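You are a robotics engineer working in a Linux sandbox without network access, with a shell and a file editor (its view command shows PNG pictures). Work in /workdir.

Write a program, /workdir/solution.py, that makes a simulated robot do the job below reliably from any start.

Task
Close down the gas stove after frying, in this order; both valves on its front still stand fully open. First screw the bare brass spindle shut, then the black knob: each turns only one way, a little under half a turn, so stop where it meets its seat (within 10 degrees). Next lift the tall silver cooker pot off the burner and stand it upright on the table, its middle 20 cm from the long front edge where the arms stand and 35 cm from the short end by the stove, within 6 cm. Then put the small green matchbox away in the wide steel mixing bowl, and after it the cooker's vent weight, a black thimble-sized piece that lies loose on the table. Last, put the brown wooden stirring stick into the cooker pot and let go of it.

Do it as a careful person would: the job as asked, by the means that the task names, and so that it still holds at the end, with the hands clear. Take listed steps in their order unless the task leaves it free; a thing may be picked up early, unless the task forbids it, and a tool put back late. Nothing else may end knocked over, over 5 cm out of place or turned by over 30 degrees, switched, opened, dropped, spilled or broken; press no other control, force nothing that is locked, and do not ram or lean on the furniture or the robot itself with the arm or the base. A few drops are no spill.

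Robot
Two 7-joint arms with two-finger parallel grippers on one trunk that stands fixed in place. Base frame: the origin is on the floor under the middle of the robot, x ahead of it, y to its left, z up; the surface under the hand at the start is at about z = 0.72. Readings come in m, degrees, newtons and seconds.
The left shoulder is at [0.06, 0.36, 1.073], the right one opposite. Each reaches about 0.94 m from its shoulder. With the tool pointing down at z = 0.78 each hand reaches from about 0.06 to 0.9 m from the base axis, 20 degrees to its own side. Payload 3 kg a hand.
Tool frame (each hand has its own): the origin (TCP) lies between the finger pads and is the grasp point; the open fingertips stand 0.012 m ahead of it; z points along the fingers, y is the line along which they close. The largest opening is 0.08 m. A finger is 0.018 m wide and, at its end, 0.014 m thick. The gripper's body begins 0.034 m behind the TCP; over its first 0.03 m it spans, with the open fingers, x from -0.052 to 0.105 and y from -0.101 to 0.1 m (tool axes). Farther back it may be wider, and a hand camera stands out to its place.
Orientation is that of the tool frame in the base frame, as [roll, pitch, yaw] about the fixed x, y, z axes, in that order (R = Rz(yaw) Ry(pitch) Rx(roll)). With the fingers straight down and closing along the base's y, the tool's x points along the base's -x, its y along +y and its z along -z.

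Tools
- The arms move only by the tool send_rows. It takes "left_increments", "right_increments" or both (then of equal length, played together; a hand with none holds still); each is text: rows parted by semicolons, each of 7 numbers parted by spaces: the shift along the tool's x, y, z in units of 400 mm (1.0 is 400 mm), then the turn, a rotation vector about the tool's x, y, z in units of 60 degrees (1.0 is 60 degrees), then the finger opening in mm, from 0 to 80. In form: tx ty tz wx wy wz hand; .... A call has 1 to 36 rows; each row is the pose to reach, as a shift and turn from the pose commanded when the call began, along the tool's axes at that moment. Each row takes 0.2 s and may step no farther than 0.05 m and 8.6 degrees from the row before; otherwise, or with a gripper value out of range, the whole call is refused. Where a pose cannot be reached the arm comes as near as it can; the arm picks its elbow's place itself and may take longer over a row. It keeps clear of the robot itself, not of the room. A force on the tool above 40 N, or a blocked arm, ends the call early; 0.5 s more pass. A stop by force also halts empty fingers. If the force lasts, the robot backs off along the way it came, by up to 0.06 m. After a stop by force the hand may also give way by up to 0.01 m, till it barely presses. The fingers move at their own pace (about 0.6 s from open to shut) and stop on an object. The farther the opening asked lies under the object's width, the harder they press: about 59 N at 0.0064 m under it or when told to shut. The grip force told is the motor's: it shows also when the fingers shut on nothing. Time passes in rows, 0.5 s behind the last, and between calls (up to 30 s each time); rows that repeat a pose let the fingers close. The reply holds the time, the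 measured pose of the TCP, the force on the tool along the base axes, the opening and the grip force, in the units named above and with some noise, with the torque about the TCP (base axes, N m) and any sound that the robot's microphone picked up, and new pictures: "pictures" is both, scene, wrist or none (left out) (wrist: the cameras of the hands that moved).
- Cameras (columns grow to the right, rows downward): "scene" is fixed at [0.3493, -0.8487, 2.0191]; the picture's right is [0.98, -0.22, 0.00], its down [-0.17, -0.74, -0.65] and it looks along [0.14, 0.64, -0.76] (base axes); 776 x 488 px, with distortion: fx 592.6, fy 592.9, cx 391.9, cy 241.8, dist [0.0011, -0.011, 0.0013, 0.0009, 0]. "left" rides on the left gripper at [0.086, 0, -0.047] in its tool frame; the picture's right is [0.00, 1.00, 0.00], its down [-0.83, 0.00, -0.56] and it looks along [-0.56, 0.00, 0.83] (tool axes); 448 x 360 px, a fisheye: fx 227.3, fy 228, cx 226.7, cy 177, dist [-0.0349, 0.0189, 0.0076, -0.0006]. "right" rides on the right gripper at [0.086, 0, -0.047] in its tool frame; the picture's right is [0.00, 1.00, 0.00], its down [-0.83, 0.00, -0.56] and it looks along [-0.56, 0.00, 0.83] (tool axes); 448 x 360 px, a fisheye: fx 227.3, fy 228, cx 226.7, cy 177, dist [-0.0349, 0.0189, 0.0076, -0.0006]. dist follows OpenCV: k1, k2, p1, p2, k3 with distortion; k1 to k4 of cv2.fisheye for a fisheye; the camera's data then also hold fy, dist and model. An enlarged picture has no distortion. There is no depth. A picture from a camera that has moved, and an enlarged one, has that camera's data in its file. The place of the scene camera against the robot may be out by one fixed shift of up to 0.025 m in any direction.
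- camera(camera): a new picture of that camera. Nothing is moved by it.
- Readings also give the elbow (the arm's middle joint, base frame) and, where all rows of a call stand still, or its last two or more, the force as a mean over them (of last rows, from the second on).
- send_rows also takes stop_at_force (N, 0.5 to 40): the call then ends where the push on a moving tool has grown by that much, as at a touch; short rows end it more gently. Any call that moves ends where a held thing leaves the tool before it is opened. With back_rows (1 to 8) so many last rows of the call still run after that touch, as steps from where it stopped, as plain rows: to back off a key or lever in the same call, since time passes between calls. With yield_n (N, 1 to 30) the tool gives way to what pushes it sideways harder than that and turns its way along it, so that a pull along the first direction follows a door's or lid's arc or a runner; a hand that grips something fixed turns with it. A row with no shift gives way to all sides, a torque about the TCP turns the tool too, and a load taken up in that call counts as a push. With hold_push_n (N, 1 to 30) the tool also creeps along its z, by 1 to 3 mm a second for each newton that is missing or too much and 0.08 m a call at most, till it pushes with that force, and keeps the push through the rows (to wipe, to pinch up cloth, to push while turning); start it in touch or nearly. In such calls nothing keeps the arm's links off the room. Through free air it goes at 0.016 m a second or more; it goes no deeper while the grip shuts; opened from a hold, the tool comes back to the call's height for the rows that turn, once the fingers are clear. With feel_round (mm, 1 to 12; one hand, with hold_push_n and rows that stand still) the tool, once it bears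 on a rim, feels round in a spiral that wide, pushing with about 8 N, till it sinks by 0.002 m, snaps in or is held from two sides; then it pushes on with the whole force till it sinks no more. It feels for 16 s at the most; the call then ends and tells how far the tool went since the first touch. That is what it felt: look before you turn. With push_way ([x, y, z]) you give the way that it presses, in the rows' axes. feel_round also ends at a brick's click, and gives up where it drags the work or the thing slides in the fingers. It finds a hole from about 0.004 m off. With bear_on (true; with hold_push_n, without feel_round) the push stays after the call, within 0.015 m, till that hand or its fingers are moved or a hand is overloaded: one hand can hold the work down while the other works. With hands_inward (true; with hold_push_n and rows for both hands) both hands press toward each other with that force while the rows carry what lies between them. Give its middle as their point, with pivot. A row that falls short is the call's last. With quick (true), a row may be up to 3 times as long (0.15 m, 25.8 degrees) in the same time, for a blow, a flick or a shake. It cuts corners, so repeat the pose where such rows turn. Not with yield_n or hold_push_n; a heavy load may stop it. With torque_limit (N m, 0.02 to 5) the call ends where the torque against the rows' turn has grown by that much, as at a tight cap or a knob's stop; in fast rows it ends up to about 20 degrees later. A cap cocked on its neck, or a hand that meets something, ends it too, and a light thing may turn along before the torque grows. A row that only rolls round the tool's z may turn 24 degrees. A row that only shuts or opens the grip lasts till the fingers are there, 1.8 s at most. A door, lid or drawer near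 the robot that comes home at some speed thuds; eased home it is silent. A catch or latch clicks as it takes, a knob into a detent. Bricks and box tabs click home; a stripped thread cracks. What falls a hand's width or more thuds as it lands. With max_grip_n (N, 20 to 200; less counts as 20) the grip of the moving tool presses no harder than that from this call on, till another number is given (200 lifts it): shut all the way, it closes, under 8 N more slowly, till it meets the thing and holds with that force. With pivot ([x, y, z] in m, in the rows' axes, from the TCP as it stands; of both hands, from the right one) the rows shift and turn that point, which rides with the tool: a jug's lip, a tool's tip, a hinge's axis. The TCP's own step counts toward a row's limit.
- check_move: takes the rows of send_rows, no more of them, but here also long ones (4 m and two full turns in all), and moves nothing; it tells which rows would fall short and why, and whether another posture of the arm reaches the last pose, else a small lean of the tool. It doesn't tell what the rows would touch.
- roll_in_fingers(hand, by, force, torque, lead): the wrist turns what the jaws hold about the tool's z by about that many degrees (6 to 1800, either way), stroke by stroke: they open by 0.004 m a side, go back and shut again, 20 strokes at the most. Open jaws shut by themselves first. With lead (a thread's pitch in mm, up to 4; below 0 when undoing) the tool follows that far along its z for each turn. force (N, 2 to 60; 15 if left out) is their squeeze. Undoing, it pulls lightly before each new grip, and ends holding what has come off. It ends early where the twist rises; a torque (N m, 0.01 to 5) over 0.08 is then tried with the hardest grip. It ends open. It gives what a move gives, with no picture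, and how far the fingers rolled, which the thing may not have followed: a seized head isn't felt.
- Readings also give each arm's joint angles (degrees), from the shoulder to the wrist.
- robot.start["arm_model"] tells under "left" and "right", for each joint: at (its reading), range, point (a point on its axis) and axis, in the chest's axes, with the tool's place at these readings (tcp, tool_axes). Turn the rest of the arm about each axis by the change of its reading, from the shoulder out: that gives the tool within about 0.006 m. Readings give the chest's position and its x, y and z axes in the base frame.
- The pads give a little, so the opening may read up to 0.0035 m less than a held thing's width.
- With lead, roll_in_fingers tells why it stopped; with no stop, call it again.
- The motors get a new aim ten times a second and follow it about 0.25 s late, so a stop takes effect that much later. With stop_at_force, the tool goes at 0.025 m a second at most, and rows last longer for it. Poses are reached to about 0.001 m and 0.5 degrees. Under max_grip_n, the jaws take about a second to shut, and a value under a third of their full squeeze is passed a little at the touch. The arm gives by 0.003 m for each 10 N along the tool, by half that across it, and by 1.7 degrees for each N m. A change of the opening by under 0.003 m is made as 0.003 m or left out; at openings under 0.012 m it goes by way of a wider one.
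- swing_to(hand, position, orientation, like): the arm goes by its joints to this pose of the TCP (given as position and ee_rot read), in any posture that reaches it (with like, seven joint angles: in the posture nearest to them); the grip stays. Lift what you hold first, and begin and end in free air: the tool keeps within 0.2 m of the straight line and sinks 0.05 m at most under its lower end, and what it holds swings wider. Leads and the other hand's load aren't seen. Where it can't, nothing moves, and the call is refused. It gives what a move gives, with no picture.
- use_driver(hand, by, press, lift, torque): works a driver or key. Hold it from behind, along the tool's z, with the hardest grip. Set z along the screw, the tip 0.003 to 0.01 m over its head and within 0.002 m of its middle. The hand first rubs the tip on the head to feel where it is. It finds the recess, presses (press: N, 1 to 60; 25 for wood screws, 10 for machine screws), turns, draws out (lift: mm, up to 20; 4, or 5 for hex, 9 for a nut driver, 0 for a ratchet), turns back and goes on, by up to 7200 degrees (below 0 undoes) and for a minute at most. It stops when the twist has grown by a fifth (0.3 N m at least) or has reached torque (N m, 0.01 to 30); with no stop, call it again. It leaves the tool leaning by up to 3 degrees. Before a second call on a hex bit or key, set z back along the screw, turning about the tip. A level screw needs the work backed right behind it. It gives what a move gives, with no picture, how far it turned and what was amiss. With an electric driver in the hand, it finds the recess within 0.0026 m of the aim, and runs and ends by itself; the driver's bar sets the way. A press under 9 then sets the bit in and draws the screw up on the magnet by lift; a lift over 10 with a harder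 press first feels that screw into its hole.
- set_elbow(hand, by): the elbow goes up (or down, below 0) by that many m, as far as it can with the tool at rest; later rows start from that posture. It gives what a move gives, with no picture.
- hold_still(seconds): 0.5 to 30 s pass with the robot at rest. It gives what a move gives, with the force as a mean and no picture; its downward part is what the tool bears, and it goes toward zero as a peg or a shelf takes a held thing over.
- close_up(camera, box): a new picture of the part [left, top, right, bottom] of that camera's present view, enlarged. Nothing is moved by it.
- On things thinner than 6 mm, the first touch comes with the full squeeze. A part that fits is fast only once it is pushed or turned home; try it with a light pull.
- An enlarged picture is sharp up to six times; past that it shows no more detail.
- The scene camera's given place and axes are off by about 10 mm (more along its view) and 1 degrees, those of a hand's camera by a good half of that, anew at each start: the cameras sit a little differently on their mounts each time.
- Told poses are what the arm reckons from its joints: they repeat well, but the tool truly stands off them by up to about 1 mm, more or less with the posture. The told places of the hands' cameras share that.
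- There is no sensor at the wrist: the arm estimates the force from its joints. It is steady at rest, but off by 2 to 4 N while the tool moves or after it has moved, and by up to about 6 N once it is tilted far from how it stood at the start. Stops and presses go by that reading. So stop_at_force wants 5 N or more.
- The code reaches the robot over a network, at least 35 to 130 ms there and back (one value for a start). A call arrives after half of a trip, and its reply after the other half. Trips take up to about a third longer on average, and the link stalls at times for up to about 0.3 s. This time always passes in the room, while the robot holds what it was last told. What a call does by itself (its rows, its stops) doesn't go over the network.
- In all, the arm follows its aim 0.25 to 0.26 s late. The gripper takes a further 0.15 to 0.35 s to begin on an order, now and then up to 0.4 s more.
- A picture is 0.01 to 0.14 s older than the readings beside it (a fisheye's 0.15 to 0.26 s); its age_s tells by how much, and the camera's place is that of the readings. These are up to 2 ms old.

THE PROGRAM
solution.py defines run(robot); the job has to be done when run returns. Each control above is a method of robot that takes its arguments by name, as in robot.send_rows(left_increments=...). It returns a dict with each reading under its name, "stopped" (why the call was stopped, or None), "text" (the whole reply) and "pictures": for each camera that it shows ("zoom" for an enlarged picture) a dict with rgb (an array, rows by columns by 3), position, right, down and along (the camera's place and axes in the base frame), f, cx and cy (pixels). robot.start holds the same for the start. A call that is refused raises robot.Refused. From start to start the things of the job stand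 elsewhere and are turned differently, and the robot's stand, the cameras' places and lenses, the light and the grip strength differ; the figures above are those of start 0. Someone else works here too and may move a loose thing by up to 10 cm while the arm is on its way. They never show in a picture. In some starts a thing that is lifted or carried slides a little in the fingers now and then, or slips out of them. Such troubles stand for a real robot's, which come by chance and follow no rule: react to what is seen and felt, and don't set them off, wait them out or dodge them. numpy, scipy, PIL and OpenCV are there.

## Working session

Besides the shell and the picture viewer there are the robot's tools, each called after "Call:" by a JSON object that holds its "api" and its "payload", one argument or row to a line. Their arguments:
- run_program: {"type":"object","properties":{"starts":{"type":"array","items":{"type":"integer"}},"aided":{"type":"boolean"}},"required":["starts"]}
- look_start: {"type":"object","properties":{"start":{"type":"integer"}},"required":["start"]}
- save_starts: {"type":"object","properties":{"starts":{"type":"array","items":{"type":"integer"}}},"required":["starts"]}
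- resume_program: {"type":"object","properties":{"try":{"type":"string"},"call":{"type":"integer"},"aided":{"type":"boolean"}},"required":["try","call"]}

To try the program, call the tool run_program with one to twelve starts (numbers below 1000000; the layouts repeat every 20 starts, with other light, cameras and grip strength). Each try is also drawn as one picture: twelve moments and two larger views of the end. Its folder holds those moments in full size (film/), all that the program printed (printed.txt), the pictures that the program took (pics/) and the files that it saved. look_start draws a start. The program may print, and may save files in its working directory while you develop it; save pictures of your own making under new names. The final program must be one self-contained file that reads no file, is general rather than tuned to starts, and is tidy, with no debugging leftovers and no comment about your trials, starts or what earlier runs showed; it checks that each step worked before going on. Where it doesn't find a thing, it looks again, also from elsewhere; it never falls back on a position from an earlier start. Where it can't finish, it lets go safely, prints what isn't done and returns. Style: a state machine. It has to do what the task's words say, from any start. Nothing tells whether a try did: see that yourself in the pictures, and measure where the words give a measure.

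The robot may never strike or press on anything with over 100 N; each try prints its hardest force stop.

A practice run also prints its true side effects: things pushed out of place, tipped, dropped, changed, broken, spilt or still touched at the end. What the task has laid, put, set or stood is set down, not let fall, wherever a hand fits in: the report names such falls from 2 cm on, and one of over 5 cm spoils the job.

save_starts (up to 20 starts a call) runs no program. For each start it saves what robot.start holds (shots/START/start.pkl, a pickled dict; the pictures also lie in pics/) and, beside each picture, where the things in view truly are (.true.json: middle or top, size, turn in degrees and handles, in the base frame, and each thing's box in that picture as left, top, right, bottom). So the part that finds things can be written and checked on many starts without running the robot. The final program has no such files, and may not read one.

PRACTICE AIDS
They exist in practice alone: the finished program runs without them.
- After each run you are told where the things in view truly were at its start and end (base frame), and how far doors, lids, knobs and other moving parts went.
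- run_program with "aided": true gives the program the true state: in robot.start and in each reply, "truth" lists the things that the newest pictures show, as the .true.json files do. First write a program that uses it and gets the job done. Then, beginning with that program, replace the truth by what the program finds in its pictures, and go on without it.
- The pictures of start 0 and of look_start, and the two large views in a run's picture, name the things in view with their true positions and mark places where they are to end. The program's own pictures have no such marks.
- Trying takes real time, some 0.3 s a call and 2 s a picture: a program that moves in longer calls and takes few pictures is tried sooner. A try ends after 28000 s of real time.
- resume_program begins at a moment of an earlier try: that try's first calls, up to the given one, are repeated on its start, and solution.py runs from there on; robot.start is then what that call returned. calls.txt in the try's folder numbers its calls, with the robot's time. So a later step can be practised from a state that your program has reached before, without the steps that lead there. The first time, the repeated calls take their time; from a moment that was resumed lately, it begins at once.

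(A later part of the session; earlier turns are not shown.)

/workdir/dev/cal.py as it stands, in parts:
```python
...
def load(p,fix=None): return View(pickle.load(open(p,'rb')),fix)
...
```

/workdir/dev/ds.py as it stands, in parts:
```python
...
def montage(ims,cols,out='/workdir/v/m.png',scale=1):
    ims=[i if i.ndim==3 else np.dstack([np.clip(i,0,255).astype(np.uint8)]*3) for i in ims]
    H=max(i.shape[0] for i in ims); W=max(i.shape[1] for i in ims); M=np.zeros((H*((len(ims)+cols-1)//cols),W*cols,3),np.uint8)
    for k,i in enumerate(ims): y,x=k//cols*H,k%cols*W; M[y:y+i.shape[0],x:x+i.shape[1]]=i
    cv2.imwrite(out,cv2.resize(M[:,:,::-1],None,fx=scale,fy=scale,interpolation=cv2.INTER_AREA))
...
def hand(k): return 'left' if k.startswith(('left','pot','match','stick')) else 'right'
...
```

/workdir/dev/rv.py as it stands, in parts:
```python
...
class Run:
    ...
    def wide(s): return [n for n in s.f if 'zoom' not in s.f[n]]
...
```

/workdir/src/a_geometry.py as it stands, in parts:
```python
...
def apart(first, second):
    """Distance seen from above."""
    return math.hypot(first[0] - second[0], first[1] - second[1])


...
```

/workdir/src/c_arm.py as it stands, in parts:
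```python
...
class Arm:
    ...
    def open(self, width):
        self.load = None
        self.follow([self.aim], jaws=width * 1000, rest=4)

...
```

```bash
cd /workdir && cat src/a_geometry.py src/b3_things.py src/b4_room.py
```

```text
"""Close down a gas stove: shut both valves, take the pot off and tidy up.

Everything is found in the pictures of the two hand cameras. The job runs as a
state machine (see Job), and each state checks its result before it hands on.
Lengths are in metres and angles in degrees, in the robot's base frame.
"""
import math
from collections import Counter, namedtuple
from contextlib import suppress
from itertools import chain, islice

import cv2
import numpy as np
from scipy.ndimage import (binary_closing, binary_opening, distance_transform_edt, gaussian_filter1d, label,
                           map_coordinates, maximum_filter)
from scipy.optimize import least_squares
from scipy.spatial.transform import Rotation

X, Y, Z = np.eye(3)
DOWN = np.diag([-1.0, 1.0, -1.0])       # fingers down, camera on the robot's side
CAMERA_AT = np.array([0.086, 0.0, -0.047])
CAMERA_AXES = np.array([[0.0, -0.8264, -0.5631], [1.0, 0.0, 0.0], [0.0, -0.5631, 0.8264]])
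TIP_AHEAD, PALM_BEHIND, WIDEST = 0.012, 0.034, 0.08

TABLE_Z = 0.72
CLUTTER_HEIGHT, STOVE_TOP = 0.145, TABLE_Z + 0.18
POT_FROM_FRONT, POT_FROM_END, POT_TOLERANCE = 0.20, 0.35, 0.055
VALVE_TRAVEL = 160.0
POT_RELEASE = 0.065                      # wide enough to clear the lugs on its rim
RELEASE = 0.009                          # how much wider the fingers open to let go
np.set_printoptions(precision=4, suppress=True, linewidth=200, legacy='1.25')  # dev
def log(*a): print(*[round(float(x), 4) if isinstance(x, float) else x for x in a], file=open('log.txt', 'a'))  # dev


# ---------------------------------------------------------------- geometry

def unit(vector):
    return np.asarray(vector, float) / np.linalg.norm(vector)


def turn(axis, degrees):
    return Rotation.from_rotvec(unit(axis) * math.radians(degrees)).as_matrix()


def wrap(degrees, period=360.0):
    return (degrees + period / 2) % period - period / 2


def heading(vector):
    return math.degrees(math.atan2(vector[1], vector[0]))


def level(degrees):
    """The horizontal unit vector with this heading."""
    return turn(Z, degrees) @ X


def at_height(point, z):
    return np.array([point[0], point[1], z])


def apart(first, second):
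    """Distance seen from above."""
    return math.hypot(first[0] - second[0], first[1] - second[1])


def radius_from(centre, points):
    return np.hypot(points[..., 0] - centre[0], points[..., 1] - centre[1])


def downward(yaw, pitch=0.0):
    """A tool that points down; a positive pitch raises its camera side."""
    return turn(Z, yaw) @ turn(Y, pitch) @ DOWN


def angle_between(first, second):
    return math.degrees(Rotation.from_matrix(first.T @ second).magnitude())


class View:
    """A picture with its camera model, corrected by the mount's error."""

    def __init__(self, picture, mount=np.zeros(6)):
        self.rgb = np.asarray(picture["rgb"])
        self.gray = cv2.cvtColor(self.rgb, cv2.COLOR_RGB2GRAY).astype(np.float32)
        self.focal = np.array([picture["f"], picture.get("fy", picture["f"])], float)
        self.centre = np.array([picture["cx"], picture["cy"]], float)
        self.lens = np.array(picture["dist"]) if picture.get("model") == "fisheye" else None
        axes = np.stack([picture["right"], picture["down"], picture["along"]], 1)
        self.place(np.array(picture["position"], float), axes, mount)

    def place(self, position, axes, mount):
        axes = Rotation.from_matrix(axes).as_matrix()
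        self.position = position + axes @ mount[:3]
        self.axes = axes @ Rotation.from_rotvec(mount[3:]).as_matrix()

    def _lens_gain(self, angle):
        return np.polyval([*self.lens[::-1], 1.0], angle * angle)

    def project(self, points):
        local = (np.asarray(points) - self.position) @ self.axes
        across, depth = local[..., :2], local[..., 2]
        if self.lens is None:
            gain = 1.0 / np.maximum(depth, 1e-6)
        else:
            radius = np.maximum(np.linalg.norm(across, axis=-1), 1e-9)
            angle = np.arctan2(radius, depth)
            gain = angle * self._lens_gain(angle) / radius
        return across * gain[..., None] * self.focal + self.centre

    def ray(self, pixel):
        across = (np.asarray(pixel, float) - self.centre) / self.focal
        if self.lens is None:
            return self.axes @ unit([*across, 1.0])
        bent = angle = max(np.linalg.norm(across), 1e-9)
        for _ in range(8):
            angle = bent / self._lens_gain(angle)
        return self.axes @ np.array([*(across * math.sin(angle) / bent), math.cos(angle)])

    def shows(self, points):
        """Which points lie inside the picture, and not where the fingers may hide them."""
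        pixels = self.project(points)
        local = (np.asarray(points) - self.position) @ self.axes
        size = np.array(self.gray.shape[::-1])
        inside = np.all((pixels > 1) & (pixels < size - 2), axis=-1)
        ahead = local[..., 2] > 0.5 * np.linalg.norm(local, axis=-1)
        return inside & ahead & (local[..., 1] < 0.3 * local[..., 2])

    def sample(self, points):
        """The colours at a grid of points."""
        pixels = np.clip(self.project(points), -1e4, 1e4).astype(np.float32)
        return cv2.remap(self.rgb, pixels[..., 0], pixels[..., 1], cv2.INTER_LINEAR)

    def brightness(self, pixels):
        return map_coordinates(self.gray, [pixels[..., 1], pixels[..., 0]], order=1, mode="nearest")


def triangulate(origins, directions):
    """The point nearest to several rays, and by how much the worst ray misses it."""
    across = [np.eye(3) - np.outer(way, way) for way in map(unit, directions)]
    point = np.linalg.solve(sum(across), sum(m @ o for m, o in zip(across, origins)))
    return point, max(np.linalg.norm(m @ (point - o)) for m, o in zip(across, origins))


# ---------------------------------------------------------------- things seen from above

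POT_HEIGHT, POT_MOUTH, POT_RADIUS, BURNER_HEIGHT = 0.135, 0.096, 0.11, 0.125
BOWL_HEIGHT, BOWL_RIM, BOWL_RADIUS, BOWL_FLOOR = 0.062, 0.071, 0.074, TABLE_Z + 0.004
BOX_SIZE = (0.05, 0.036, 0.015)
WEIGHT_SIZE = (0.019, 0.019, 0.018)
ALONE = 0.15
STICK_SIZE = (0.2, 0.024, 0.009)
STICK_WIDTHS = {-0.08: 0.016, -0.035: 0.0186, 0.0: 0.0206, 0.035: 0.0226, 0.08: 0.0232}    # counted from its middle


class Thing(namedtuple("Thing", "centre heading offset", defaults=[0.0])):
    """The middle of a thing's top, the way its length runs, and how far along that it is best held."""

    @property
    def hold(self):
        return self.centre + level(self.heading) * self.offset


class Plan:
    """A view laid out on a level grid around a point: rows along x, columns along y."""

    def __init__(self, view, middle, reach, grain):
        along_x, along_y = (np.arange(-half, half, grain) for half in np.broadcast_to(reach, 2))
        self.points = middle + along_x[:, None, None] * X + along_y[:, None] * Y
        self.grain = grain
        self.seen = view.shows(self.points)
        rgb = view.sample(self.points).astype(np.float32) + 4
        usual = np.median(rgb[self.seen], axis=0) if self.seen.any() else np.ones(3, np.float32)
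        self.rgb = np.where(self.seen[..., None], rgb / usual, np.float32(1))
        self.light = np.log(self.rgb.mean(axis=-1))

    def lookup(self, image, points):
        """The values of an image on this grid under some points."""
        cells = np.round((points - self.points[0, 0])[..., :2] / self.grain).astype(int)
        cells = np.clip(cells, 0, np.subtract(image.shape, 1))
        return image[cells[..., 0], cells[..., 1]]

    def smooth(self, image, width):
        return cv2.GaussianBlur(np.float32(image), (0, 0), width / self.grain)

    def peaks(self, score, least, spacing):
        """The points of the local maxima over least with their scores, best first."""
        tops = (score == maximum_filter(score, round(spacing / self.grain))) & (score > least) & self.seen
        return sorted(zip(self.points[tops], score[tops]), key=lambda peak: -peak[1])

    def around(self, image, radius, count=12):
        """The values on a circle round every point."""
        steps = [np.round(level(angle)[:2] * radius / self.grain).astype(int) for angle in np.arange(count) * 360 / count]
        return np.stack([np.roll(image, step, (0, 1)) for step in steps])

    def patches(self, mask, gap):
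        """The points of each connected part of a mask, across gaps up to this wide."""
        mask = mask & self.seen
        joined = cv2.dilate(mask.astype(np.uint8), np.ones((round(gap / self.grain) + 1,) * 2, np.uint8))
        parts, _ = label(joined)
        sizes = np.bincount(parts[mask])
        return [self.points[mask & (parts == part)] for part in np.argsort(-sizes)[:12] if sizes[part] > 8]


def first_edge(places, steps, least, window):
    """The first place with a step in brightness that is over least and the largest in its window."""
    edges = (steps == maximum_filter(steps, window)) & (steps > least)
    return places[edges][0] if edges.any() else None


def find_table_corner(views):
    """The corner where the table's front edge meets its short end, or None; the last view is near that end."""
    steps = []
    for view in views:
        plan = Plan(view, np.array([0.25, 0.7 * view.position[1], TABLE_Z]), (0.19, 0.28), 0.002)
        light = plan.smooth(plan.light, 0.002)
        steps.append(np.abs(np.median(light[6:] - light[:-6], axis=1)))
    front = first_edge(plan.points[3:-3, 0, 0][::-1], np.mean(steps, axis=0)[::-1], 0.1, 25)
    if front is None:
        return None
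    plan = Plan(views[-1], np.array([front + 0.2, 0.45, TABLE_Z]), (0.19, 0.22), 0.002)
    light = plan.smooth(plan.light, 0.002)
    steps = np.percentile(np.abs(light[:, 6:] - light[:, :-6]), 35, axis=0)
    end = first_edge(plan.points[0, 3:-3, 1], steps, max(0.08, 0.3 * steps.max()), 5)
    return None if end is None else np.array([front, end, TABLE_Z])


def find_valves(views):
    """Pairs of dark discs side by side on the stove's front, best first, the left one first."""
    middle = np.array([0.7, 0.1, TABLE_Z + VALVE_HEIGHT + 0.004])
    plans = [Plan(view, middle, (0.2, 0.45), 0.002) for view in views]
    darkness = sum(np.percentile(plan.around(plan.smooth(plan.light, 0.003), 0.038), 15, axis=0)
                   - plan.smooth(plan.light, 0.009) for plan in plans) / len(plans)
    discs = plans[0].peaks(darkness, 0.12, 0.05)[:8]
    pairs = [(min(one, other), left, right) for left, one in discs for right, other in discs
             if abs(left[0] - right[0]) < 0.02 and 0.3 < left[1] - right[1] < 0.43]
    return [(left, right) for _, left, right in sorted(pairs, key=lambda pair: -pair[0])]


def find_rim(view, near, reach, radius):
    """The level circles of this radius at the height of near, best first."""
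    grain = max(0.001, np.max(reach) / 200)
    plan = Plan(view, near, np.add(reach, radius + 0.01), grain)
    slope_x, slope_y = np.gradient(plan.smooth(plan.light, grain), grain)
    slope = (slope_x + 1j * slope_y) * cv2.erode(plan.seen.astype(np.uint8), np.ones((7, 7), np.uint8))
    edges = slope ** 2 / (np.abs(slope) ** 2 + 20.0 ** 2)
    span = np.arange(-round(radius / grain) - 5, round(radius / grain) + 6) * grain
    spoke = span[:, None] + 1j * span
    ring = np.exp(-0.5 * ((np.abs(spoke) - radius) / 0.0015) ** 2)
    kernel = ring / ring.sum() * np.exp(2j * np.angle(spoke))
    score = sum(cv2.filter2D(part(edges), -1, part(kernel), borderType=cv2.BORDER_CONSTANT)
                for part in (np.real, np.imag))
    find_rim.score = [round(float(s), 2) for p, s in plan.peaks(score, 0.1, 0.04)[:3]]  # dev
    return [Thing(point, 0.0) for point, _ in plan.peaks(score, 0.3, 0.02)]


def find_pot(view, near, reach):
    """The pot as it stands on the table."""
    return find_rim(view, at_height(near, TABLE_Z + POT_HEIGHT), reach, POT_MOUTH)


def find_bowl(view, near, reach):
    return find_rim(view, at_height(near, TABLE_Z + BOWL_HEIGHT), reach, BOWL_RIM)


def outline(points):
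    """The smallest rectangle round some points: as a Thing, and its length and width."""
    middle, (first, second), angle = cv2.minAreaRect(points[:, :2].astype(np.float32))
    return Thing(at_height(middle, points[0, 2]), angle + 90 * (second > first)), max(first, second), min(first, second)


def is_film(rgb):
    """Where the colours are those of the pink bag."""
    red, green, blue = np.moveaxis(np.float32(rgb), -1, 0)
    return (red > 1.25 * green) & (blue > green) & (red > 75)


def barest_sides(view, box):
    """Where along the matchbox the fingers meet the least of the bag and of the scraps beside it."""
    places, sides = np.arange(-0.03, 0.0305, 0.001), np.outer((-1, 1), np.arange(0.022, 0.038, 0.001)).ravel()
    strips = places[:, None, None] * level(box.heading) + sides[:, None] * level(box.heading + 90)
    litter = np.zeros(len(places))
    for depth in (0.003, 0.011):
        rgb = view.sample(box.centre + strips - Z * depth)
        gray = rgb.mean(axis=-1)
        litter += np.minimum((gray > 1.8 * np.percentile(gray, 30)).sum(axis=1) / 3, 1) + 3 * is_film(rgb).any(axis=1)
    cost = gaussian_filter1d(np.convolve(litter, np.ones(19) / 19, "same"), 3) + 5 * np.abs(places)
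    return places[np.where(np.abs(places) < 0.0125, cost, np.inf).argmin()]


def film_is_caught(view, before, position, axes):
    """Whether the bag shows under the raised fingertips, where an earlier view had none on the table."""
    ahead, aside = np.arange(-0.015, 0.02, 0.001), np.arange(-0.04, 0.04, 0.001)
    points = position + (ahead[:, None, None] * X + aside[:, None] * Y + 0.02 * Z) @ axes.T
    rays = points - view.position
    behind = view.position + rays * (TABLE_Z + 0.008 - view.position[2]) / rays[..., 2:]
    known = cv2.dilate(np.uint8(is_film(before.sample(behind))), np.ones((7, 7))) > 0
    film_is_caught.score = np.sum(is_film(view.sample(points)) & ~known)  # dev
    return np.sum(is_film(view.sample(points)) & ~known) > 20


def find_matchbox(view, near, reach):
    """Whatever looks like the matchbox's green label."""
    plan = Plan(view, at_height(near, TABLE_Z + BOX_SIZE[2]), np.add(reach, 0.03), max(0.0005, np.max(reach) / 300))
    red, green, blue = cv2.split(plan.smooth(plan.rgb, plan.grain))
    boxes = map(outline, plan.patches((green > 1.2 * red) & (green > 1.02 * blue) & (green < 1.6 * blue), 0.004))
    return [box._replace(offset=barest_sides(view, box))
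            for box, length, width in boxes if 0.032 < length < 0.056 and 0.02 < width < 0.042]


def brown_bars(view, middle, reach):
    """Narrow brown things at the height of middle, with their lengths; their headings run to the wider end."""
    plan = Plan(view, middle, reach, max(0.001, np.max(reach) / 400))
    red, green, blue = cv2.split(plan.smooth(plan.rgb, plan.grain))
    brown = (red > 1.18 * green + 0.03) & (green > blue)
    for points in plan.patches(binary_opening(brown, np.ones((6, 6))), 0.004):
        mean = points.mean(axis=0)
        way = np.linalg.svd(points - mean, full_matrices=False)[2][0]
        along, across = (points - mean) @ way, (points - mean) @ np.cross(Z, way)
        halfway = (along.max() + along.min()) / 2
        if across.std() < 0.009:
            yield Thing(mean + way * halfway, heading(way if halfway < 0 else -way)), np.ptp(along)


def find_stick(view, near, reach):
    """Whatever has the stick's colour and length."""
    bars = brown_bars(view, at_height(near, TABLE_Z + 0.006), np.add(reach, 0.11))
    return [bar for bar, length in bars if abs(length - STICK_SIZE[0]) < 0.025]


def dark_spots(view, near, reach):
    """Points where something of the weight's size is darker than both sides of it, whichever way; best first.

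    Those that stand alone score over ALONE, those among bright or coloured things less.
    """
    plan = Plan(view, at_height(near, TABLE_Z + 0.01), np.add(reach, 0.03), max(0.001, np.max(reach) / 300))
    middle = plan.smooth(plan.light, 0.005)
    ring = plan.around(middle, 0.021, 16)
    darker = np.tanh((np.mean(np.split(np.minimum(ring, 0.2), 2), axis=0).min(axis=0) - middle) / 0.6)
    company = np.maximum(ring.max(axis=0) - 0.3, 0) + np.ptp(np.log(plan.smooth(plan.rgb, 0.012)), axis=-1)
    return plan.peaks(np.maximum(darker - 2 * company - 0.15, ALONE * darker), 0.3 * ALONE, 0.03)


def black_in_bowl(view, centre):
    """Whatever is of the weight's size and much darker than the bowl's floor round it."""
    plan = Plan(view, at_height(centre, BOWL_FLOOR + 0.01), 0.07, 0.001)
    ring = np.percentile(plan.around(plan.smooth(plan.light, 0.001), 0.014, 16), 25, axis=0)
    darkness = (ring - plan.smooth(plan.light, 0.004)) * (radius_from(centre, plan.points) < 0.045)
    black_in_bowl.score = darkness.max()  # dev
    return [Thing(point, 0.0) for point, _ in plan.peaks(darkness, 0.6, 0.02)]


def find_weight(view, near, least, reach=0.015):
    """Whatever looks like the standing vent weight in an enlarged picture: a dark ring round a black bore."""
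    plan = Plan(view, at_height(near, TABLE_Z + WEIGHT_SIZE[2]), np.add(reach, 0.025), 0.0004)
    light, close = plan.smooth(plan.light, 0.0006), radius_from(near, plan.points) < reach
    bore, ring, body, table = (np.percentile(plan.around(light, radius), share, axis=0)
                               for radius, share in ((0.0025, 70), (0.0058, 20), (0.0075, 60), (0.018, 50)))
    score = plan.smooth(np.where((body < table) & close, ring - bore, 0), 0.0006)
    find_weight.score = [round(float(s), 2) for p, s in plan.peaks(score, 0.2, 0.02)[:3]]  # dev
    return [Thing(point, 0.0) for point, _ in plan.peaks(score, least, 0.02)]


def find_fallen_weight(view, near, reach=0.02):
    """Whatever looks like the weight on its side or its head in an enlarged picture: dark, with a sharp outline."""
    plan = Plan(view, at_height(near, TABLE_Z + WEIGHT_SIZE[2] / 2), reach + 0.025, 0.0004)
    light, close = plan.smooth(plan.light, 0.0004), radius_from(near, plan.points) < reach
    slope = np.minimum(np.hypot(*np.gradient(light)) / 0.06, 1)
    edges = np.max([plan.around(slope, radius, 24) for radius in np.arange(0.008, 0.0135, 0.0008)], axis=0)
    table, brightest = np.percentile(plan.around(light, 0.018, 24), (60, 92), axis=0)
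    alone = (table - plan.smooth(light, 0.004) > 0.1) & (brightest - table < 0.3)
    score = plan.smooth(edges.mean(axis=0) * (alone & close), 0.002)
    find_weight.score = ('fallen', [round(float(s), 2) for p, s in plan.peaks(score, 0.2, 0.02)[:3]])  # dev
    return [Thing(point + Z * WEIGHT_SIZE[2] / 2, 0.0) for point, _ in plan.peaks(score, 0.68, 0.02)]


# ---------------------------------------------------------------- room for the hand

def block(xs, ys, zs, spacing=0.007):
    """Points on the faces of a box."""
    spans = [np.linspace(low, high, math.ceil(abs(high - low) / spacing) + 1) for low, high in (xs, ys, zs)]
    points = np.stack(np.meshgrid(*spans, indexing="ij"), -1)
    inner = np.zeros(points.shape[:3], bool)
    inner[1:-1, 1:-1, 1:-1] = True
    return points[~inner]


def cube(middle, half):
    """The corners of a cube."""
    return middle + block(*[(-half, half)] * 3, spacing=1)


HAND_BODY = np.vstack([block((-0.018, 0.018), (-0.102, 0.102), (-0.034, -0.034)),
                       block((-0.022, 0.022), (-0.102, 0.102), (-0.042, -0.042)),
                       block((-0.031, 0.031), (-0.102, 0.102), (-0.060, -0.100), 0.016),
                       block((-0.052, -0.030), (-0.014, 0.014), (-0.043, -0.078), 0.012),
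                       block((0.073, 0.107), (-0.013, 0.013), (-0.040, -0.073), 0.012),
                       block((-0.040, 0.040), (-0.040, 0.040), (-0.110, -0.170), 0.03)])
FINGER = np.vstack([block((-0.009, 0.009), (0.0, 0.015), (0.012, -0.006)),
                    block((-0.010, 0.010), (0.010, 0.026), (-0.018, -0.030), 0.01)])


def hand_points(opening):
    """Points on the gripper, in the tool frame."""
    finger = FINGER + Y * opening / 2
    return np.vstack([HAND_BODY, finger, finger * [1, -1, 1]])


Vessel = namedtuple("Vessel", "floor mouth radius")      # its radii: inside below, inside above, outside
VESSELS = {"pot": Vessel(0.088, 0.095, POT_RADIUS), "bowl": Vessel(0.047, 0.070, BOWL_RADIUS)}
SIZES = {"matchbox": BOX_SIZE, "weight": WEIGHT_SIZE, "stick": STICK_SIZE}


def side_gap(name, thing, points):
    """How far points are from a thing, seen from above."""
    if name in VESSELS:
        return radius_from(thing.centre, points) - VESSELS[name].radius
    local = np.abs((points - thing.centre) @ turn(Z, thing.heading))[..., :2] - np.divide(SIZES[name][:2], 2)
    return np.linalg.norm(np.maximum(local, 0), axis=-1) + np.minimum(local.max(axis=-1), 0)


def thing_points(name, thing):
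    """Points on a small thing that lies on the table."""
    length, width, height = SIZES[name]
    return thing.centre + block((-length / 2, length / 2), (-width / 2, width / 2), (-height, 0), 0.012) \
        @ turn(Z, thing.heading).T


def lift_over_wall(name, thing, points, margin):
    """How much higher points must be to stay off the wall of a vessel."""
    floor, mouth, outside = VESSELS[name]
    radius, rim = radius_from(thing.centre, points), thing.centre[2]
    wall = np.interp(radius + margin, [floor, mouth], [TABLE_Z, rim + margin])
    return (wall - points[:, 2])[radius < outside + margin].max(initial=0.0)


class Kitchen:
    """What is known of the table, the stove and the things."""

    def __init__(self):
        self.corner = None
        self.stove_front = None
        self.valves = {}
        self.things = {}
        self.box_in_bowl = None          # counted from the bowl's middle
        self.floor = self.heights = self.spare = None
        self.blocked = []                # how the tool was turned when it met something on its way down

    @property
    def pot_goal(self):
        return at_height(self.corner + [POT_FROM_FRONT, -POT_FROM_END, 0], TABLE_Z + POT_HEIGHT)

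    def on_table(self, points, margin):
        return ((points[..., 0] > self.corner[0] + margin) & (points[..., 1] < self.corner[1] - margin)
                & (points[..., 0] < self.stove_front - margin))

    def may_lie(self, name, point):
        """Whether a thing can lie at a point: on the table, and not where another one is."""
        return self.on_table(point, -0.012) and point[0] < self.stove_front - 0.02 and all(
            side_gap(other, thing, point) > 0 for other, thing in self.things.items() if other != name)

    def is_open(self, point):
        """Whether a point is on the table top, and off the other things there."""
        return self.on_table(point, 0.008) and self.floor.lookup(self.spare, point) > 0.008

    def is_crowded(self, point):
        """Whether other things are known to stand round a point."""
        ring = point + np.array([level(angle) * 0.03 for angle in range(0, 360, 20)])
        return self.floor is not None and np.mean(self.floor.lookup(self.spare, ring) == 0) > 0.3

    def stove_gap(self, points):
        """The distances from the stove: its leaning panel, the two valves and the cooktop over the knob."""
        spindle, knob = self.valves["spindle"], self.valves["knob"]
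        ahead, above = self.stove_front - points[:, 0], points[:, 2] - STOVE_TOP
        panel = np.max([ahead, above, (points - spindle) @ PANEL_OUT], axis=0)
        cooktop = np.max([ahead, above, points[:, 1] - (spindle[1] + knob[1]) / 2], axis=0)
        valves = [np.linalg.norm(points - foot - PANEL_OUT * 0.008, axis=1) - radius
                  for foot, radius in ((spindle, 0.016), (knob, 0.028))]
        return np.min([panel, cooktop, *valves], axis=0)

    def gap(self, points, without=(), things=None):
        """The least distance of points from the stove and the things of the job."""
        gaps = [self.stove_gap(points).min()]
        for name, thing in (things or self.things).items():
            if name not in without:
                gaps.append(np.maximum(side_gap(name, thing, points), points[:, 2] - thing.centre[2]).min())
        return min(gaps)

    def bare_table(self, plan):
        """Where a view shows the open table top."""
        tint = np.ptp(np.log(plan.smooth(plan.rgb, 0.003)), axis=-1)
        rough = np.hypot(*np.gradient(plan.light))
        odd = ((tint > 0.3) | (rough > 0.13) | (plan.light > 0.55) | (plan.light < -1.15)) & self.on_table(plan.points, 0.02)
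        odd = binary_closing(odd, np.ones((5, 5)))
        shown = plan.seen & (plan.points[..., 0] < self.stove_front - 0.025)
        parts, _ = label(shown & ~binary_opening(odd, np.ones((2, 2))))
        largest = np.bincount(parts[parts > 0], minlength=2).argmax()
        return shown & ~binary_opening((parts != largest) & shown, np.ones((3, 3)))

    def map_clutter(self, views):
        """Note how high other things may stand on the table: nothing is on a line of sight to its bare top."""
        plans = [Plan(view, np.array([0.5, -0.1, TABLE_Z]), (0.4, 0.75), 0.004) for view in views]
        bare = [self.bare_table(plan) for plan in plans]
        self.floor = plans[0]
        self.heights = np.zeros(self.floor.seen.shape)
        for height in np.arange(0.01, CLUTTER_HEIGHT, 0.01):
            points = self.floor.points + Z * height
            free = [self.floor.lookup(mask, view.position + (points - view.position) * above / (above - height))
                    for view, mask in zip(views, bare) for above in [view.position[2] - TABLE_Z]]
            self.heights[~np.any(free, axis=0)] = height
        for name, thing in self.things.items():
            self.heights[side_gap(name, thing, self.floor.points) < (0.025 if name in VESSELS else 0.008)] = 0
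        self.heights[~self.on_table(self.floor.points, 0.025)] = 0
        self.spare = distance_transform_edt(self.heights < 0.025) * self.floor.grain

    def was_blocked(self, axes):
        return sum(angle_between(axes, other) < 25 for other in self.blocked)

    def clutter(self, points):
        """The cost of having these points so deep in the other things on the table, or so close to them."""
        steps = np.array([level(angle) * 0.012 for angle in range(0, 360, 90)])
        heights = self.floor.lookup(self.heights, points + steps[:, None])
        return np.sqrt(np.sum(np.clip(TABLE_Z + heights - points[:, 2], 0, 0.04) / 0.16))
```

```bash
cd /workdir && sed -n 296,320p src/e_job.py; for s in 258 278 298; do echo == $s; ls runs/059_start$s; grep -v -e '  cm ' -e '^park' -e 'pot down' -e '  push' -e '  press' -e cand runs/059_start$s/log.txt | sed -n '/STATE make_room/,$p' | cut -c1-220 | head -70; done 2>&1 | head -130
```

```text
        """The pot, seen from over its near side; it stands on the burner or on the table."""
        view = arm.look_from(near + [-0.17, 0, 0.24], downward(0, 0))
        pot = next(iter(find_rim(view, near, 0.14, POT_MOUTH)), None)
        log('pot', pot, find_rim.score)  # dev
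        if pot is not None:
            self.kitchen.things["pot"] = pot
        return pot

    # -- handling

    def use(self, arm, at=None):
        """Get the other arm out of this one's way, which leads to a point if one is given."""
        other = self.right if arm is self.left else self.left
        other.park(lean_back=at is not None and apart(at, other.shoulder) < 0.35)
        return arm

    def holder(self, name):
        return next((arm for arm in self.arms if arm.holds == name), None)

    def takers(self, name):
        """Each arm with its cost of bringing a thing to its vessel."""
        over = self.kitchen.things["bowl"].centre if VESSEL_OF[name] == "bowl" else self.kitchen.pot_goal
        return {arm: min(arm.strain(over, downward(arm.easy_yaw(over))), 2) + 5 * (arm is self.falls_short.get(name))
                for arm in self.arms}

== 258
calls.txt
film
film.png
kitchen.pkl
log.txt
pics
printed.txt
solution.py
STATE make_room
spot right bowl (array([ 0.2758, -0.3667,  0.782 ]), 0) [0.77, 0.36, 0.21]
spot right stick (array([0.4472, 0.1549, 0.726 ]), 86) 
spot right weight (array([ 0.4664, -0.4734,  0.738 ]), 0) [1.36]
grasp stick right [0.4411 0.0751 0.734 ] [(0.0, 'r', True), (0.0, 'l', False), (0.5, 'l', False)] 86 0
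spot right stick (array([0.4536, 0.156 , 0.726 ]), 85) 
grasp stick right [0.4473 0.0763 0.734 ] [(0.0, 'r', True), (0.22, 'l', False), (0.5, 'l', False)] 85 0
spot right stick (array([0.4536, 0.1566, 0.726 ]), 85) 
stays [0.0016995592911638986]
down 0.0021 [-0.8 -2.5  1.6]
touch 0.003 1.6 7.7 0.7324
shut 0.016 0.016 [-0.8 -1.8  3. ]
film 0
  handy stick [ 0.31  -0.146  0.72 ] 150 [0.09]
aside stick [ 0.3797 -0.1866  0.7353] 150
spot right stick (array([ 0.3083, -0.1472,  0.726 ]), 150) 
STATE pot
pot Thing(centre=array([0.8321, 0.2509, 0.98  ]), heading=0.0, offset=0.0) [0.73, 0.34, 0.3]
pot up [-2.9  2.  -8.1] 0.0048
pot Thing(centre=array([0.377, 0.071, 0.855]), heading=0.0, offset=0.0) [0.69, 0.19, 0.18]
STATE matchbox
grasp matchbox left [0.5791 0.2203 0.7364] [(7.97, 'l', True), (8.52, 'l', False), (9.2, 'r', False)] -39 -21
spot left matchbox (array([0.5729, 0.2263, 0.735 ]), 138) 
spot left matchbox (array([0.5718, 0.228 , 0.735 ]), 137) 
stays 0.002
down 0.0004 [-0.5  0.8  1.5]
shut 0.0357 0.036 [-0.8  0.6  1.4]
film 0
STATE matchbox
SWUNG right [24.4, -34.2, -62.4, 114.4, -30.2, 84.2, -29.7] [ 0.3497 -0.7605  1.1799]
place matchbox [ 0.2764 -0.3629  0.7607] [3.37] -105 -21
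spot left bowl (array([ 0.2778, -0.3707,  0.782 ]), 0) [0.79, 0.35, 0.31]
lowered 0.001 [-1.2 -0.4  0.6] 0.0357
STATE matchbox
spot left bowl (array([ 0.2788, -0.3707,  0.782 ]), 0) [0.79, 0.33, 0.16]
lies_in matchbox [(array([ 0.0032,  0.0113, -0.047 ]), 75)]
STATE weight
grasp weight right [ 0.4664 -0.4734  0.7358] [(3.77, 'r', True), (3.83, 'r', False), (3.83, 'r', False)] 0 -14
spot right weight (array([ 0.4662, -0.4748,  0.738 ]), 0) [1.55]
spot right weight (array([ 0.4658, -0.4752,  0.738 ]), 0) [1.37, 0.2]
stays 0.0006
stop right stopped in row 14 (right hand): the force on the tool changed by as much as was asked; the commanded pose now lies on the row's line, as far along as the tool got [ 0.4674 -0.4739  0.7553] [-1.1 -0.4  1.7] 0.0
down 0.0195 [-1.1 -0.4  1.7]
SETBACK weight the fingers do not get down to the weight
STATE weight
grasp weight right [ 0.4662 -0.4748  0.7358] [(3.93, 'r', True), (3.96, 'r', False), (4.58, 'r', False)] -30 -14
spot right weight (array([ 0.4666, -0.4746,  0.738 ]), 0) [1.42]
spot right weight (array([ 0.466, -0.474,  0.738]), 0) [1.3]
stays 0.0008
stop right stopped in row 13 (right hand): the force on the tool changed by as much as was asked; the commanded pose now lies on the row's line, as far along as the tool got [ 0.4672 -0.4747  0.7558] [ 0.5 -1.6  2.9] 0.0
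down 0.02 [ 0.5 -1.6  2.9]
SETBACK weight the fingers do not get down to the weight
STATE weight
grasp weight right [ 0.4666 -0.4746  0.7369] [(4.74, 'r', True), (5.04, 'r', False), (5.23, 'r', False)] 135 30
spot right weight (array([ 0.4686, -0.4756,  0.738 ]), 0) [1.24]
spot right weight (array([ 0.4688, -0.4762,  0.738 ]), 0) [1.28]
stays 0.0006
down 0.0009 [ 0.  -1.4 -0.6]
shut 0.018 0.019 [ 0.  -1.5 -0.7]
film 0
STATE weight
place weight [ 0.3074 -0.3777  0.7659] [3.2] -15 30
spot right bowl (array([ 0.2788, -0.3687,  0.782 ]), 0) [0.75, 0.22, 0.18]
lowered 0.0019 [-0.4 -0.6  0.7] 0.018
STATE weight
spot right bowl (array([ 0.2798, -0.3707,  0.782 ]), 0) [0.74, 0.19, 0.18]
lies_in weight [(array([ 0.026, -0.007, -0.048]), 0)]
STATE stick
grasp stick right [ 0.3777 -0.1869  0.734 ] [(0.09, 'r', True), (0.32, 'l', False), (0.58, 'l', False)] 150 0
spot right stick (array([ 0.3084, -0.1454,  0.726 ]), 150) 
== 278
calls.txt
film
film.png
kitchen.pkl
log.txt
pics
printed.txt
solution.py
STATE make_room
spot right bowl (array([ 0.2781, -0.3667,  0.782 ]), 0) [0.86, 0.37, 0.21]
spot right stick (array([0.4515, 0.1556, 0.726 ]), 86) 
spot right weight (array([ 0.4678, -0.4726,  0.738 ]), 0) [1.37]
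grasp stick right [0.4453 0.0759 0.734 ] [(0.0, 'r', True), (0.0, 'l', False), (0.5, 'l', False)] 86 0
spot right stick (array([0.4535, 0.1586, 0.726 ]), 85) 
grasp stick right [0.4468 0.0789 0.734 ] [(0.0, 'r', True), (0.22, 'l', False), (0.5, 'l', False)] 85 0
spot right stick (array([0.4529, 0.1584, 0.726 ]), 85) 
stays [0.002142407089386044]
down 0.0008 [ 1.  -0.7  1.2]
touch 0.004 1.2 6.3 0.7327
shut 0.0163 0.016 [ 1.4 -0.1  0.8]
film 0
  handy stick [ 0.306  -0.146   0.7204] 150 [0.09]
aside stick [ 0.3754 -0.1858  0.7371] 150
spot right stick (array([ 0.3077, -0.1463,  0.726 ]), 149) 
STATE pot
pot Thing(centre=array([0.8279, 0.2496, 0.98  ]), heading=0.0, offset=0.0) [0.72, 0.44, 0.28]
pot up [  0.    2.8 -10.9] 0.0044
pot Thing(centre=array([0.37 , 0.068, 0.855]), heading=0.0, offset=0.0) [0.7, 0.25, 0.18]
STATE matchbox
grasp matchbox left [0.5741 0.2208 0.7364] [(8.48, 'l', True), (9.08, 'l', False), (9.19, 'r', False)] -45 -21
spot left matchbox (array([0.5703, 0.226 , 0.735 ]), 138) 
spot left matchbox (array([0.5692, 0.227 , 0.735 ]), 138) 
stays 0.0015
down 0.0007 [-0.5  2.4  0.7]
shut 0.0355 0.036 [-0.3  2.3 -0.4]
film 0
STATE matchbox
SWUNG right [24.3, -34.1, -62.4, 114.3, -30.1, 84.2, -29.7] [ 0.3498 -0.7604  1.1797]
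place matchbox [ 0.2796 -0.3597  0.7607] [3.25] -105 -21
spot left bowl (array([ 0.2791, -0.3667,  0.782 ]), 0) [0.78, 0.36, 0.28]
lowered 0.0006 [0.8 3.6 1. ] 0.0355
STATE matchbox
spot left bowl (array([ 0.2781, -0.3687,  0.782 ]), 0) [0.79, 0.38, 0.34]
lies_in matchbox [(array([ 0.0016,  0.013 , -0.047 ]), 75)]
STATE weight
grasp weight right [ 0.4678 -0.4726  0.7358] [(3.78, 'r', True), (3.78, 'r', False), (3.87, 'r', False)] 0 -14
spot right weight (array([ 0.4664, -0.4732,  0.738 ]), 0) [1.5]
spot right weight (array([ 0.466 , -0.4732,  0.738 ]), 0) [1.25, 0.21]
stays 0.0004
stop right stopped in row 14 (right hand): the force on the tool changed by as much as was asked; the commanded pose now lies on the row's line, as far along as the tool got [ 0.4685 -0.4725  0.755 ] [ 0.8 -1.2  2.5] 0.0
```

```bash
cd /workdir && wc -l runs/059_start258/calls.txt && grep -n -i 'stopped\|force' runs/059_start258/calls.txt | tail -20 | cut -c1-200; sed -n '1,5p' runs/059_start258/calls.txt | cut -c1-250; cat dev/rv.py; ls runs/059_start258/pics | wc -l; grep -n 'stop ' runs/059_start2{58,78,98}/log.txt | cut -c1-40,190-300
```

```text
358 runs/059_start258/calls.txt
1 3.4 s send_rows
2 5.0 s send_rows
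3 5.0 s camera
4 5.1 s close_up
5 5.2 s close_up
exec(''.join(open(f).read() for f in sorted(__import__('glob').glob('/workdir/src/[a-d]*.py'))))
import glob,json,os,pickle,sys
exec('def montage'+open('/workdir/dev/ds.py').read().split('def montage')[1].split('def mounts')[0])
def raw(f):
    j=json.load(open(f[:-4]+'.json')); j['rgb']=cv2.imread(f)[:,:,::-1].copy(); return j
class Run:
    def __init__(s,d):
        s.d=d if '/' in d else glob.glob(f'/workdir/runs/{d}')[0]; s.f={}; s.hand={}; h=None
        for f in sorted(glob.glob(s.d+'/pics/*.png'),key=lambda f:int(os.path.basename(f).split('_')[0])):
            n,c=os.path.basename(f)[:-4].split('_'); n=int(n)
            if n==0: continue
            h=c if c!='zoom' else h; s.f[n]=f; s.hand[n]=h
        s.mount={}
        for h in('left','right'):
            z=[n for n in s.f if s.hand[n]==h and 'zoom' in s.f[n]][:2]
            s.mount[h]=fit_mount({k:View(raw(s.f[n])) for k,n in zip((-1,1),z)})
    def __getitem__(s,n): return View(raw(s.f[n]),s.mount[s.hand[n]])
    def wide(s): return [n for n in s.f if 'zoom' not in s.f[n]]
def hull(K): return cv2.applyColorMap((K.heights/0.14*255).astype(np.uint8),cv2.COLORMAP_TURBO)[::-1,::-1,::-1][55:150,30:330]
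def kitchen(run,remap=True):
    R=Run(run); d=pickle.load(open(R.d+'/kitchen.pkl','rb')); K=Kitchen(); K.__dict__.update({k:d[k] for k in('corner','stove_front','valves')})
    K.things={k:Thing(*v) for k,v in d['things'].items()}
    if remap: K.map_clutter([R[n] for n in [n for n in R.wide() if n>12][:10]])
    return K
def fake_arms():
    from types import SimpleNamespace as NS
    st=pickle.load(open('/workdir/shots/0/start.pkl','rb')); return [Arm(NS(start=st),s) for s in('left','right')]
def yp(axes): return round(heading(-axes[:,0])),round(math.degrees(math.asin(axes[2,0])))
206
runs/059_start258/log.txt:32:stop left ssured one [0.6427 0.2609 0.809 ] [-14.2 -10.1   7.7] 0.0
runs/059_start258/log.txt:140:stop rights the tool got [ 0.4674 -0.4739  0.7553] [-1.1 -0.4  1.7] 0.043
runs/059_start258/log.txt:148:stop rights the tool got [ 0.4672 -0.4747  0.7558] [ 0.5 -1.6  2.9] 0.043
runs/059_start278/log.txt:109:stop rights the tool got [ 0.4685 -0.4725  0.755 ] [ 0.8 -1.2  2.5] 0.0429
runs/059_start298/log.txt:107:stop rights the tool got [ 0.4653 -0.4718  0.7514] [0.6 0.1 0.7] 0.043
```

```bash
cd /workdir && cat > /tmp/t1.py <<'EOF'
exec(open('/workdir/dev/rv.py').read())
R=Run('059_start258')
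w=R.wide()
sel=[]
for n in w:
    v=R[n]
    if R.hand[n]=='right' and apart(v.position,(0.467,-0.474))<0.2 and v.position[2]<1.0: sel.append(n); print(n,v.position)
montage([R[n].rgb for n in sel[:6]],3)
EOF
python3 /tmp/t1.py; python3 - <<'EOF'
import json,glob
f=glob.glob('/workdir/shots/18/*scene*.true.json')+glob.glob('/workdir/shots/18/pics/*scene*.true.json')
print(f)
j=json.load(open(f[0]))
for t in (j if isinstance(j,list) else j.get('things',j)): print(str(t)[:230])
EOF
```

```text
327 [ 0.3702 -0.4743  0.9044]
331 [ 0.3697 -0.4756  0.8236]
339 [ 0.3832 -0.429   0.904 ]
343 [ 0.3823 -0.4285  0.8238]
351 [ 0.5022 -0.5089  0.9622]
355 [ 0.5034 -0.5103  0.8822]
361 [ 0.5033 -0.5101  0.8616]
['/workdir/shots/18/pics/000_scene.true.json']
{'name': 'brass gas spindle', 'centre': [0.661, 0.272, 0.795], 'handles': [[0.657, 0.272, 0.798]], 'moves': 'turns', 'axis': [-0.85, 0.0, 0.53], 'pivot': [0.671, 0.272, 0.788], 'now': 160.0, 'shut_open': [0.0, 160.0], 'box': [283,
{'name': 'black gas knob', 'centre': [0.661, -0.092, 0.795], 'handles': [[0.657, -0.092, 0.798]], 'moves': 'turns', 'axis': [-0.85, 0.0, 0.53], 'pivot': [0.671, -0.092, 0.788], 'now': 160.0, 'shut_open': [0.0, 160.0], 'box': [371,
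{'name': 'pressure cooker pot', 'centre': [0.833, 0.253, 0.913], 'size': [0.22, 0.22, 0.135], 'yaw': -90.0, 'tilt': 0, 'foot_top_z': [0.845, 0.98], 'box': [107, 212, 263, 359]}
{'name': 'cooking table', 'top': [0.535, -0.316, 0.72], 'size': [1.478, 0.704], 'yaw': -90.0}
{'name': 'matchbox', 'centre': [0.572, 0.228, 0.727], 'size': [0.05, 0.036, 0.015], 'yaw': -42.0, 'tilt': 0, 'foot_top_z': [0.72, 0.735], 'box': [337, 381, 367, 417]}
{'name': 'steel mixing bowl', 'centre': [0.28, -0.371, 0.751], 'size': [0.146, 0.146, 0.062], 'yaw': 90.0, 'tilt': 0, 'foot_top_z': [0.72, 0.782], 'box': [551, 204, 617, 258]}
{'name': 'cooker vent weight', 'centre': [0.469, -0.473, 0.729], 'size': [0.019, 0.019, 0.018], 'yaw': 102.0, 'tilt': 0, 'foot_top_z': [0.72, 0.738], 'box': [505, 194, 513, 204]}
{'name': 'wooden stirring stick', 'centre': [0.452, 0.157, 0.724], 'size': [0.2, 0.024, 0.009], 'yaw': -94.0, 'tilt': 0, 'foot_top_z': [0.72, 0.729], 'box': [401, 350, 457, 440]}
{'name': 'power key', 'centre': [0.694, -0.147, 0.898], 'handles': [[0.693, -0.147, 0.9]], 'moves': 'slides', 'axis': [0.22, -0.01, -0.98], 'now': -0.0, 'shut_open': [0.0, 0.002], 'box': [373, 185, 380, 191]}
{'name': 'plus key', 'centre': [0.703, -0.107, 0.9], 'handles': [[0.703, -0.107, 0.901]], 'moves': 'slides', 'axis': [0.22, -0.01, -0.98], 'now': -0.0, 'shut_open': [0.0, 0.002], 'box': [361, 193, 368, 199]}
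{'name': 'blue jar lid', 'centre': [0.598, -0.189, 0.838], 'size': [0.081, 0.081, 0.028], 'yaw': -90.0, 'tilt': 0, 'foot_top_z': [0.824, 0.853], 'box': [407, 198, 445, 229]}
{'name': 'minus key', 'centre': [0.709, -0.017, 0.9], 'handles': [[0.709, -0.017, 0.901]], 'moves': 'slides', 'axis': [0.22, -0.01, -0.98], 'now': -0.0, 'shut_open': [0.0, 0.002], 'box': [338, 217, 345, 223]}
{'name': 'egg', 'centre': [0.823, -0.102, 0.927], 'size': [0.042, 0.042, 0.056], 'yaw': 169.0, 'tilt': 94, 'foot_top_z': [0.897, 0.956], 'box': [298, 164, 321, 185]}
{'name': 'egg', 'centre': [0.83, -0.048, 0.927], 'size': [0.042, 0.042, 0.056], 'yaw': 22.0, 'tilt': 94, 'foot_top_z': [0.897, 0.956], 'box': [283, 174, 304, 198]}
{'name': 'turmeric jar', 'centre': [0.598, -0.189, 0.781], 'size': [0.085, 0.085, 0.122], 'yaw': -90.0, 'tilt': 0, 'foot_top_z': [0.72, 0.842], 'box': [406, 218, 444, 264]}
```

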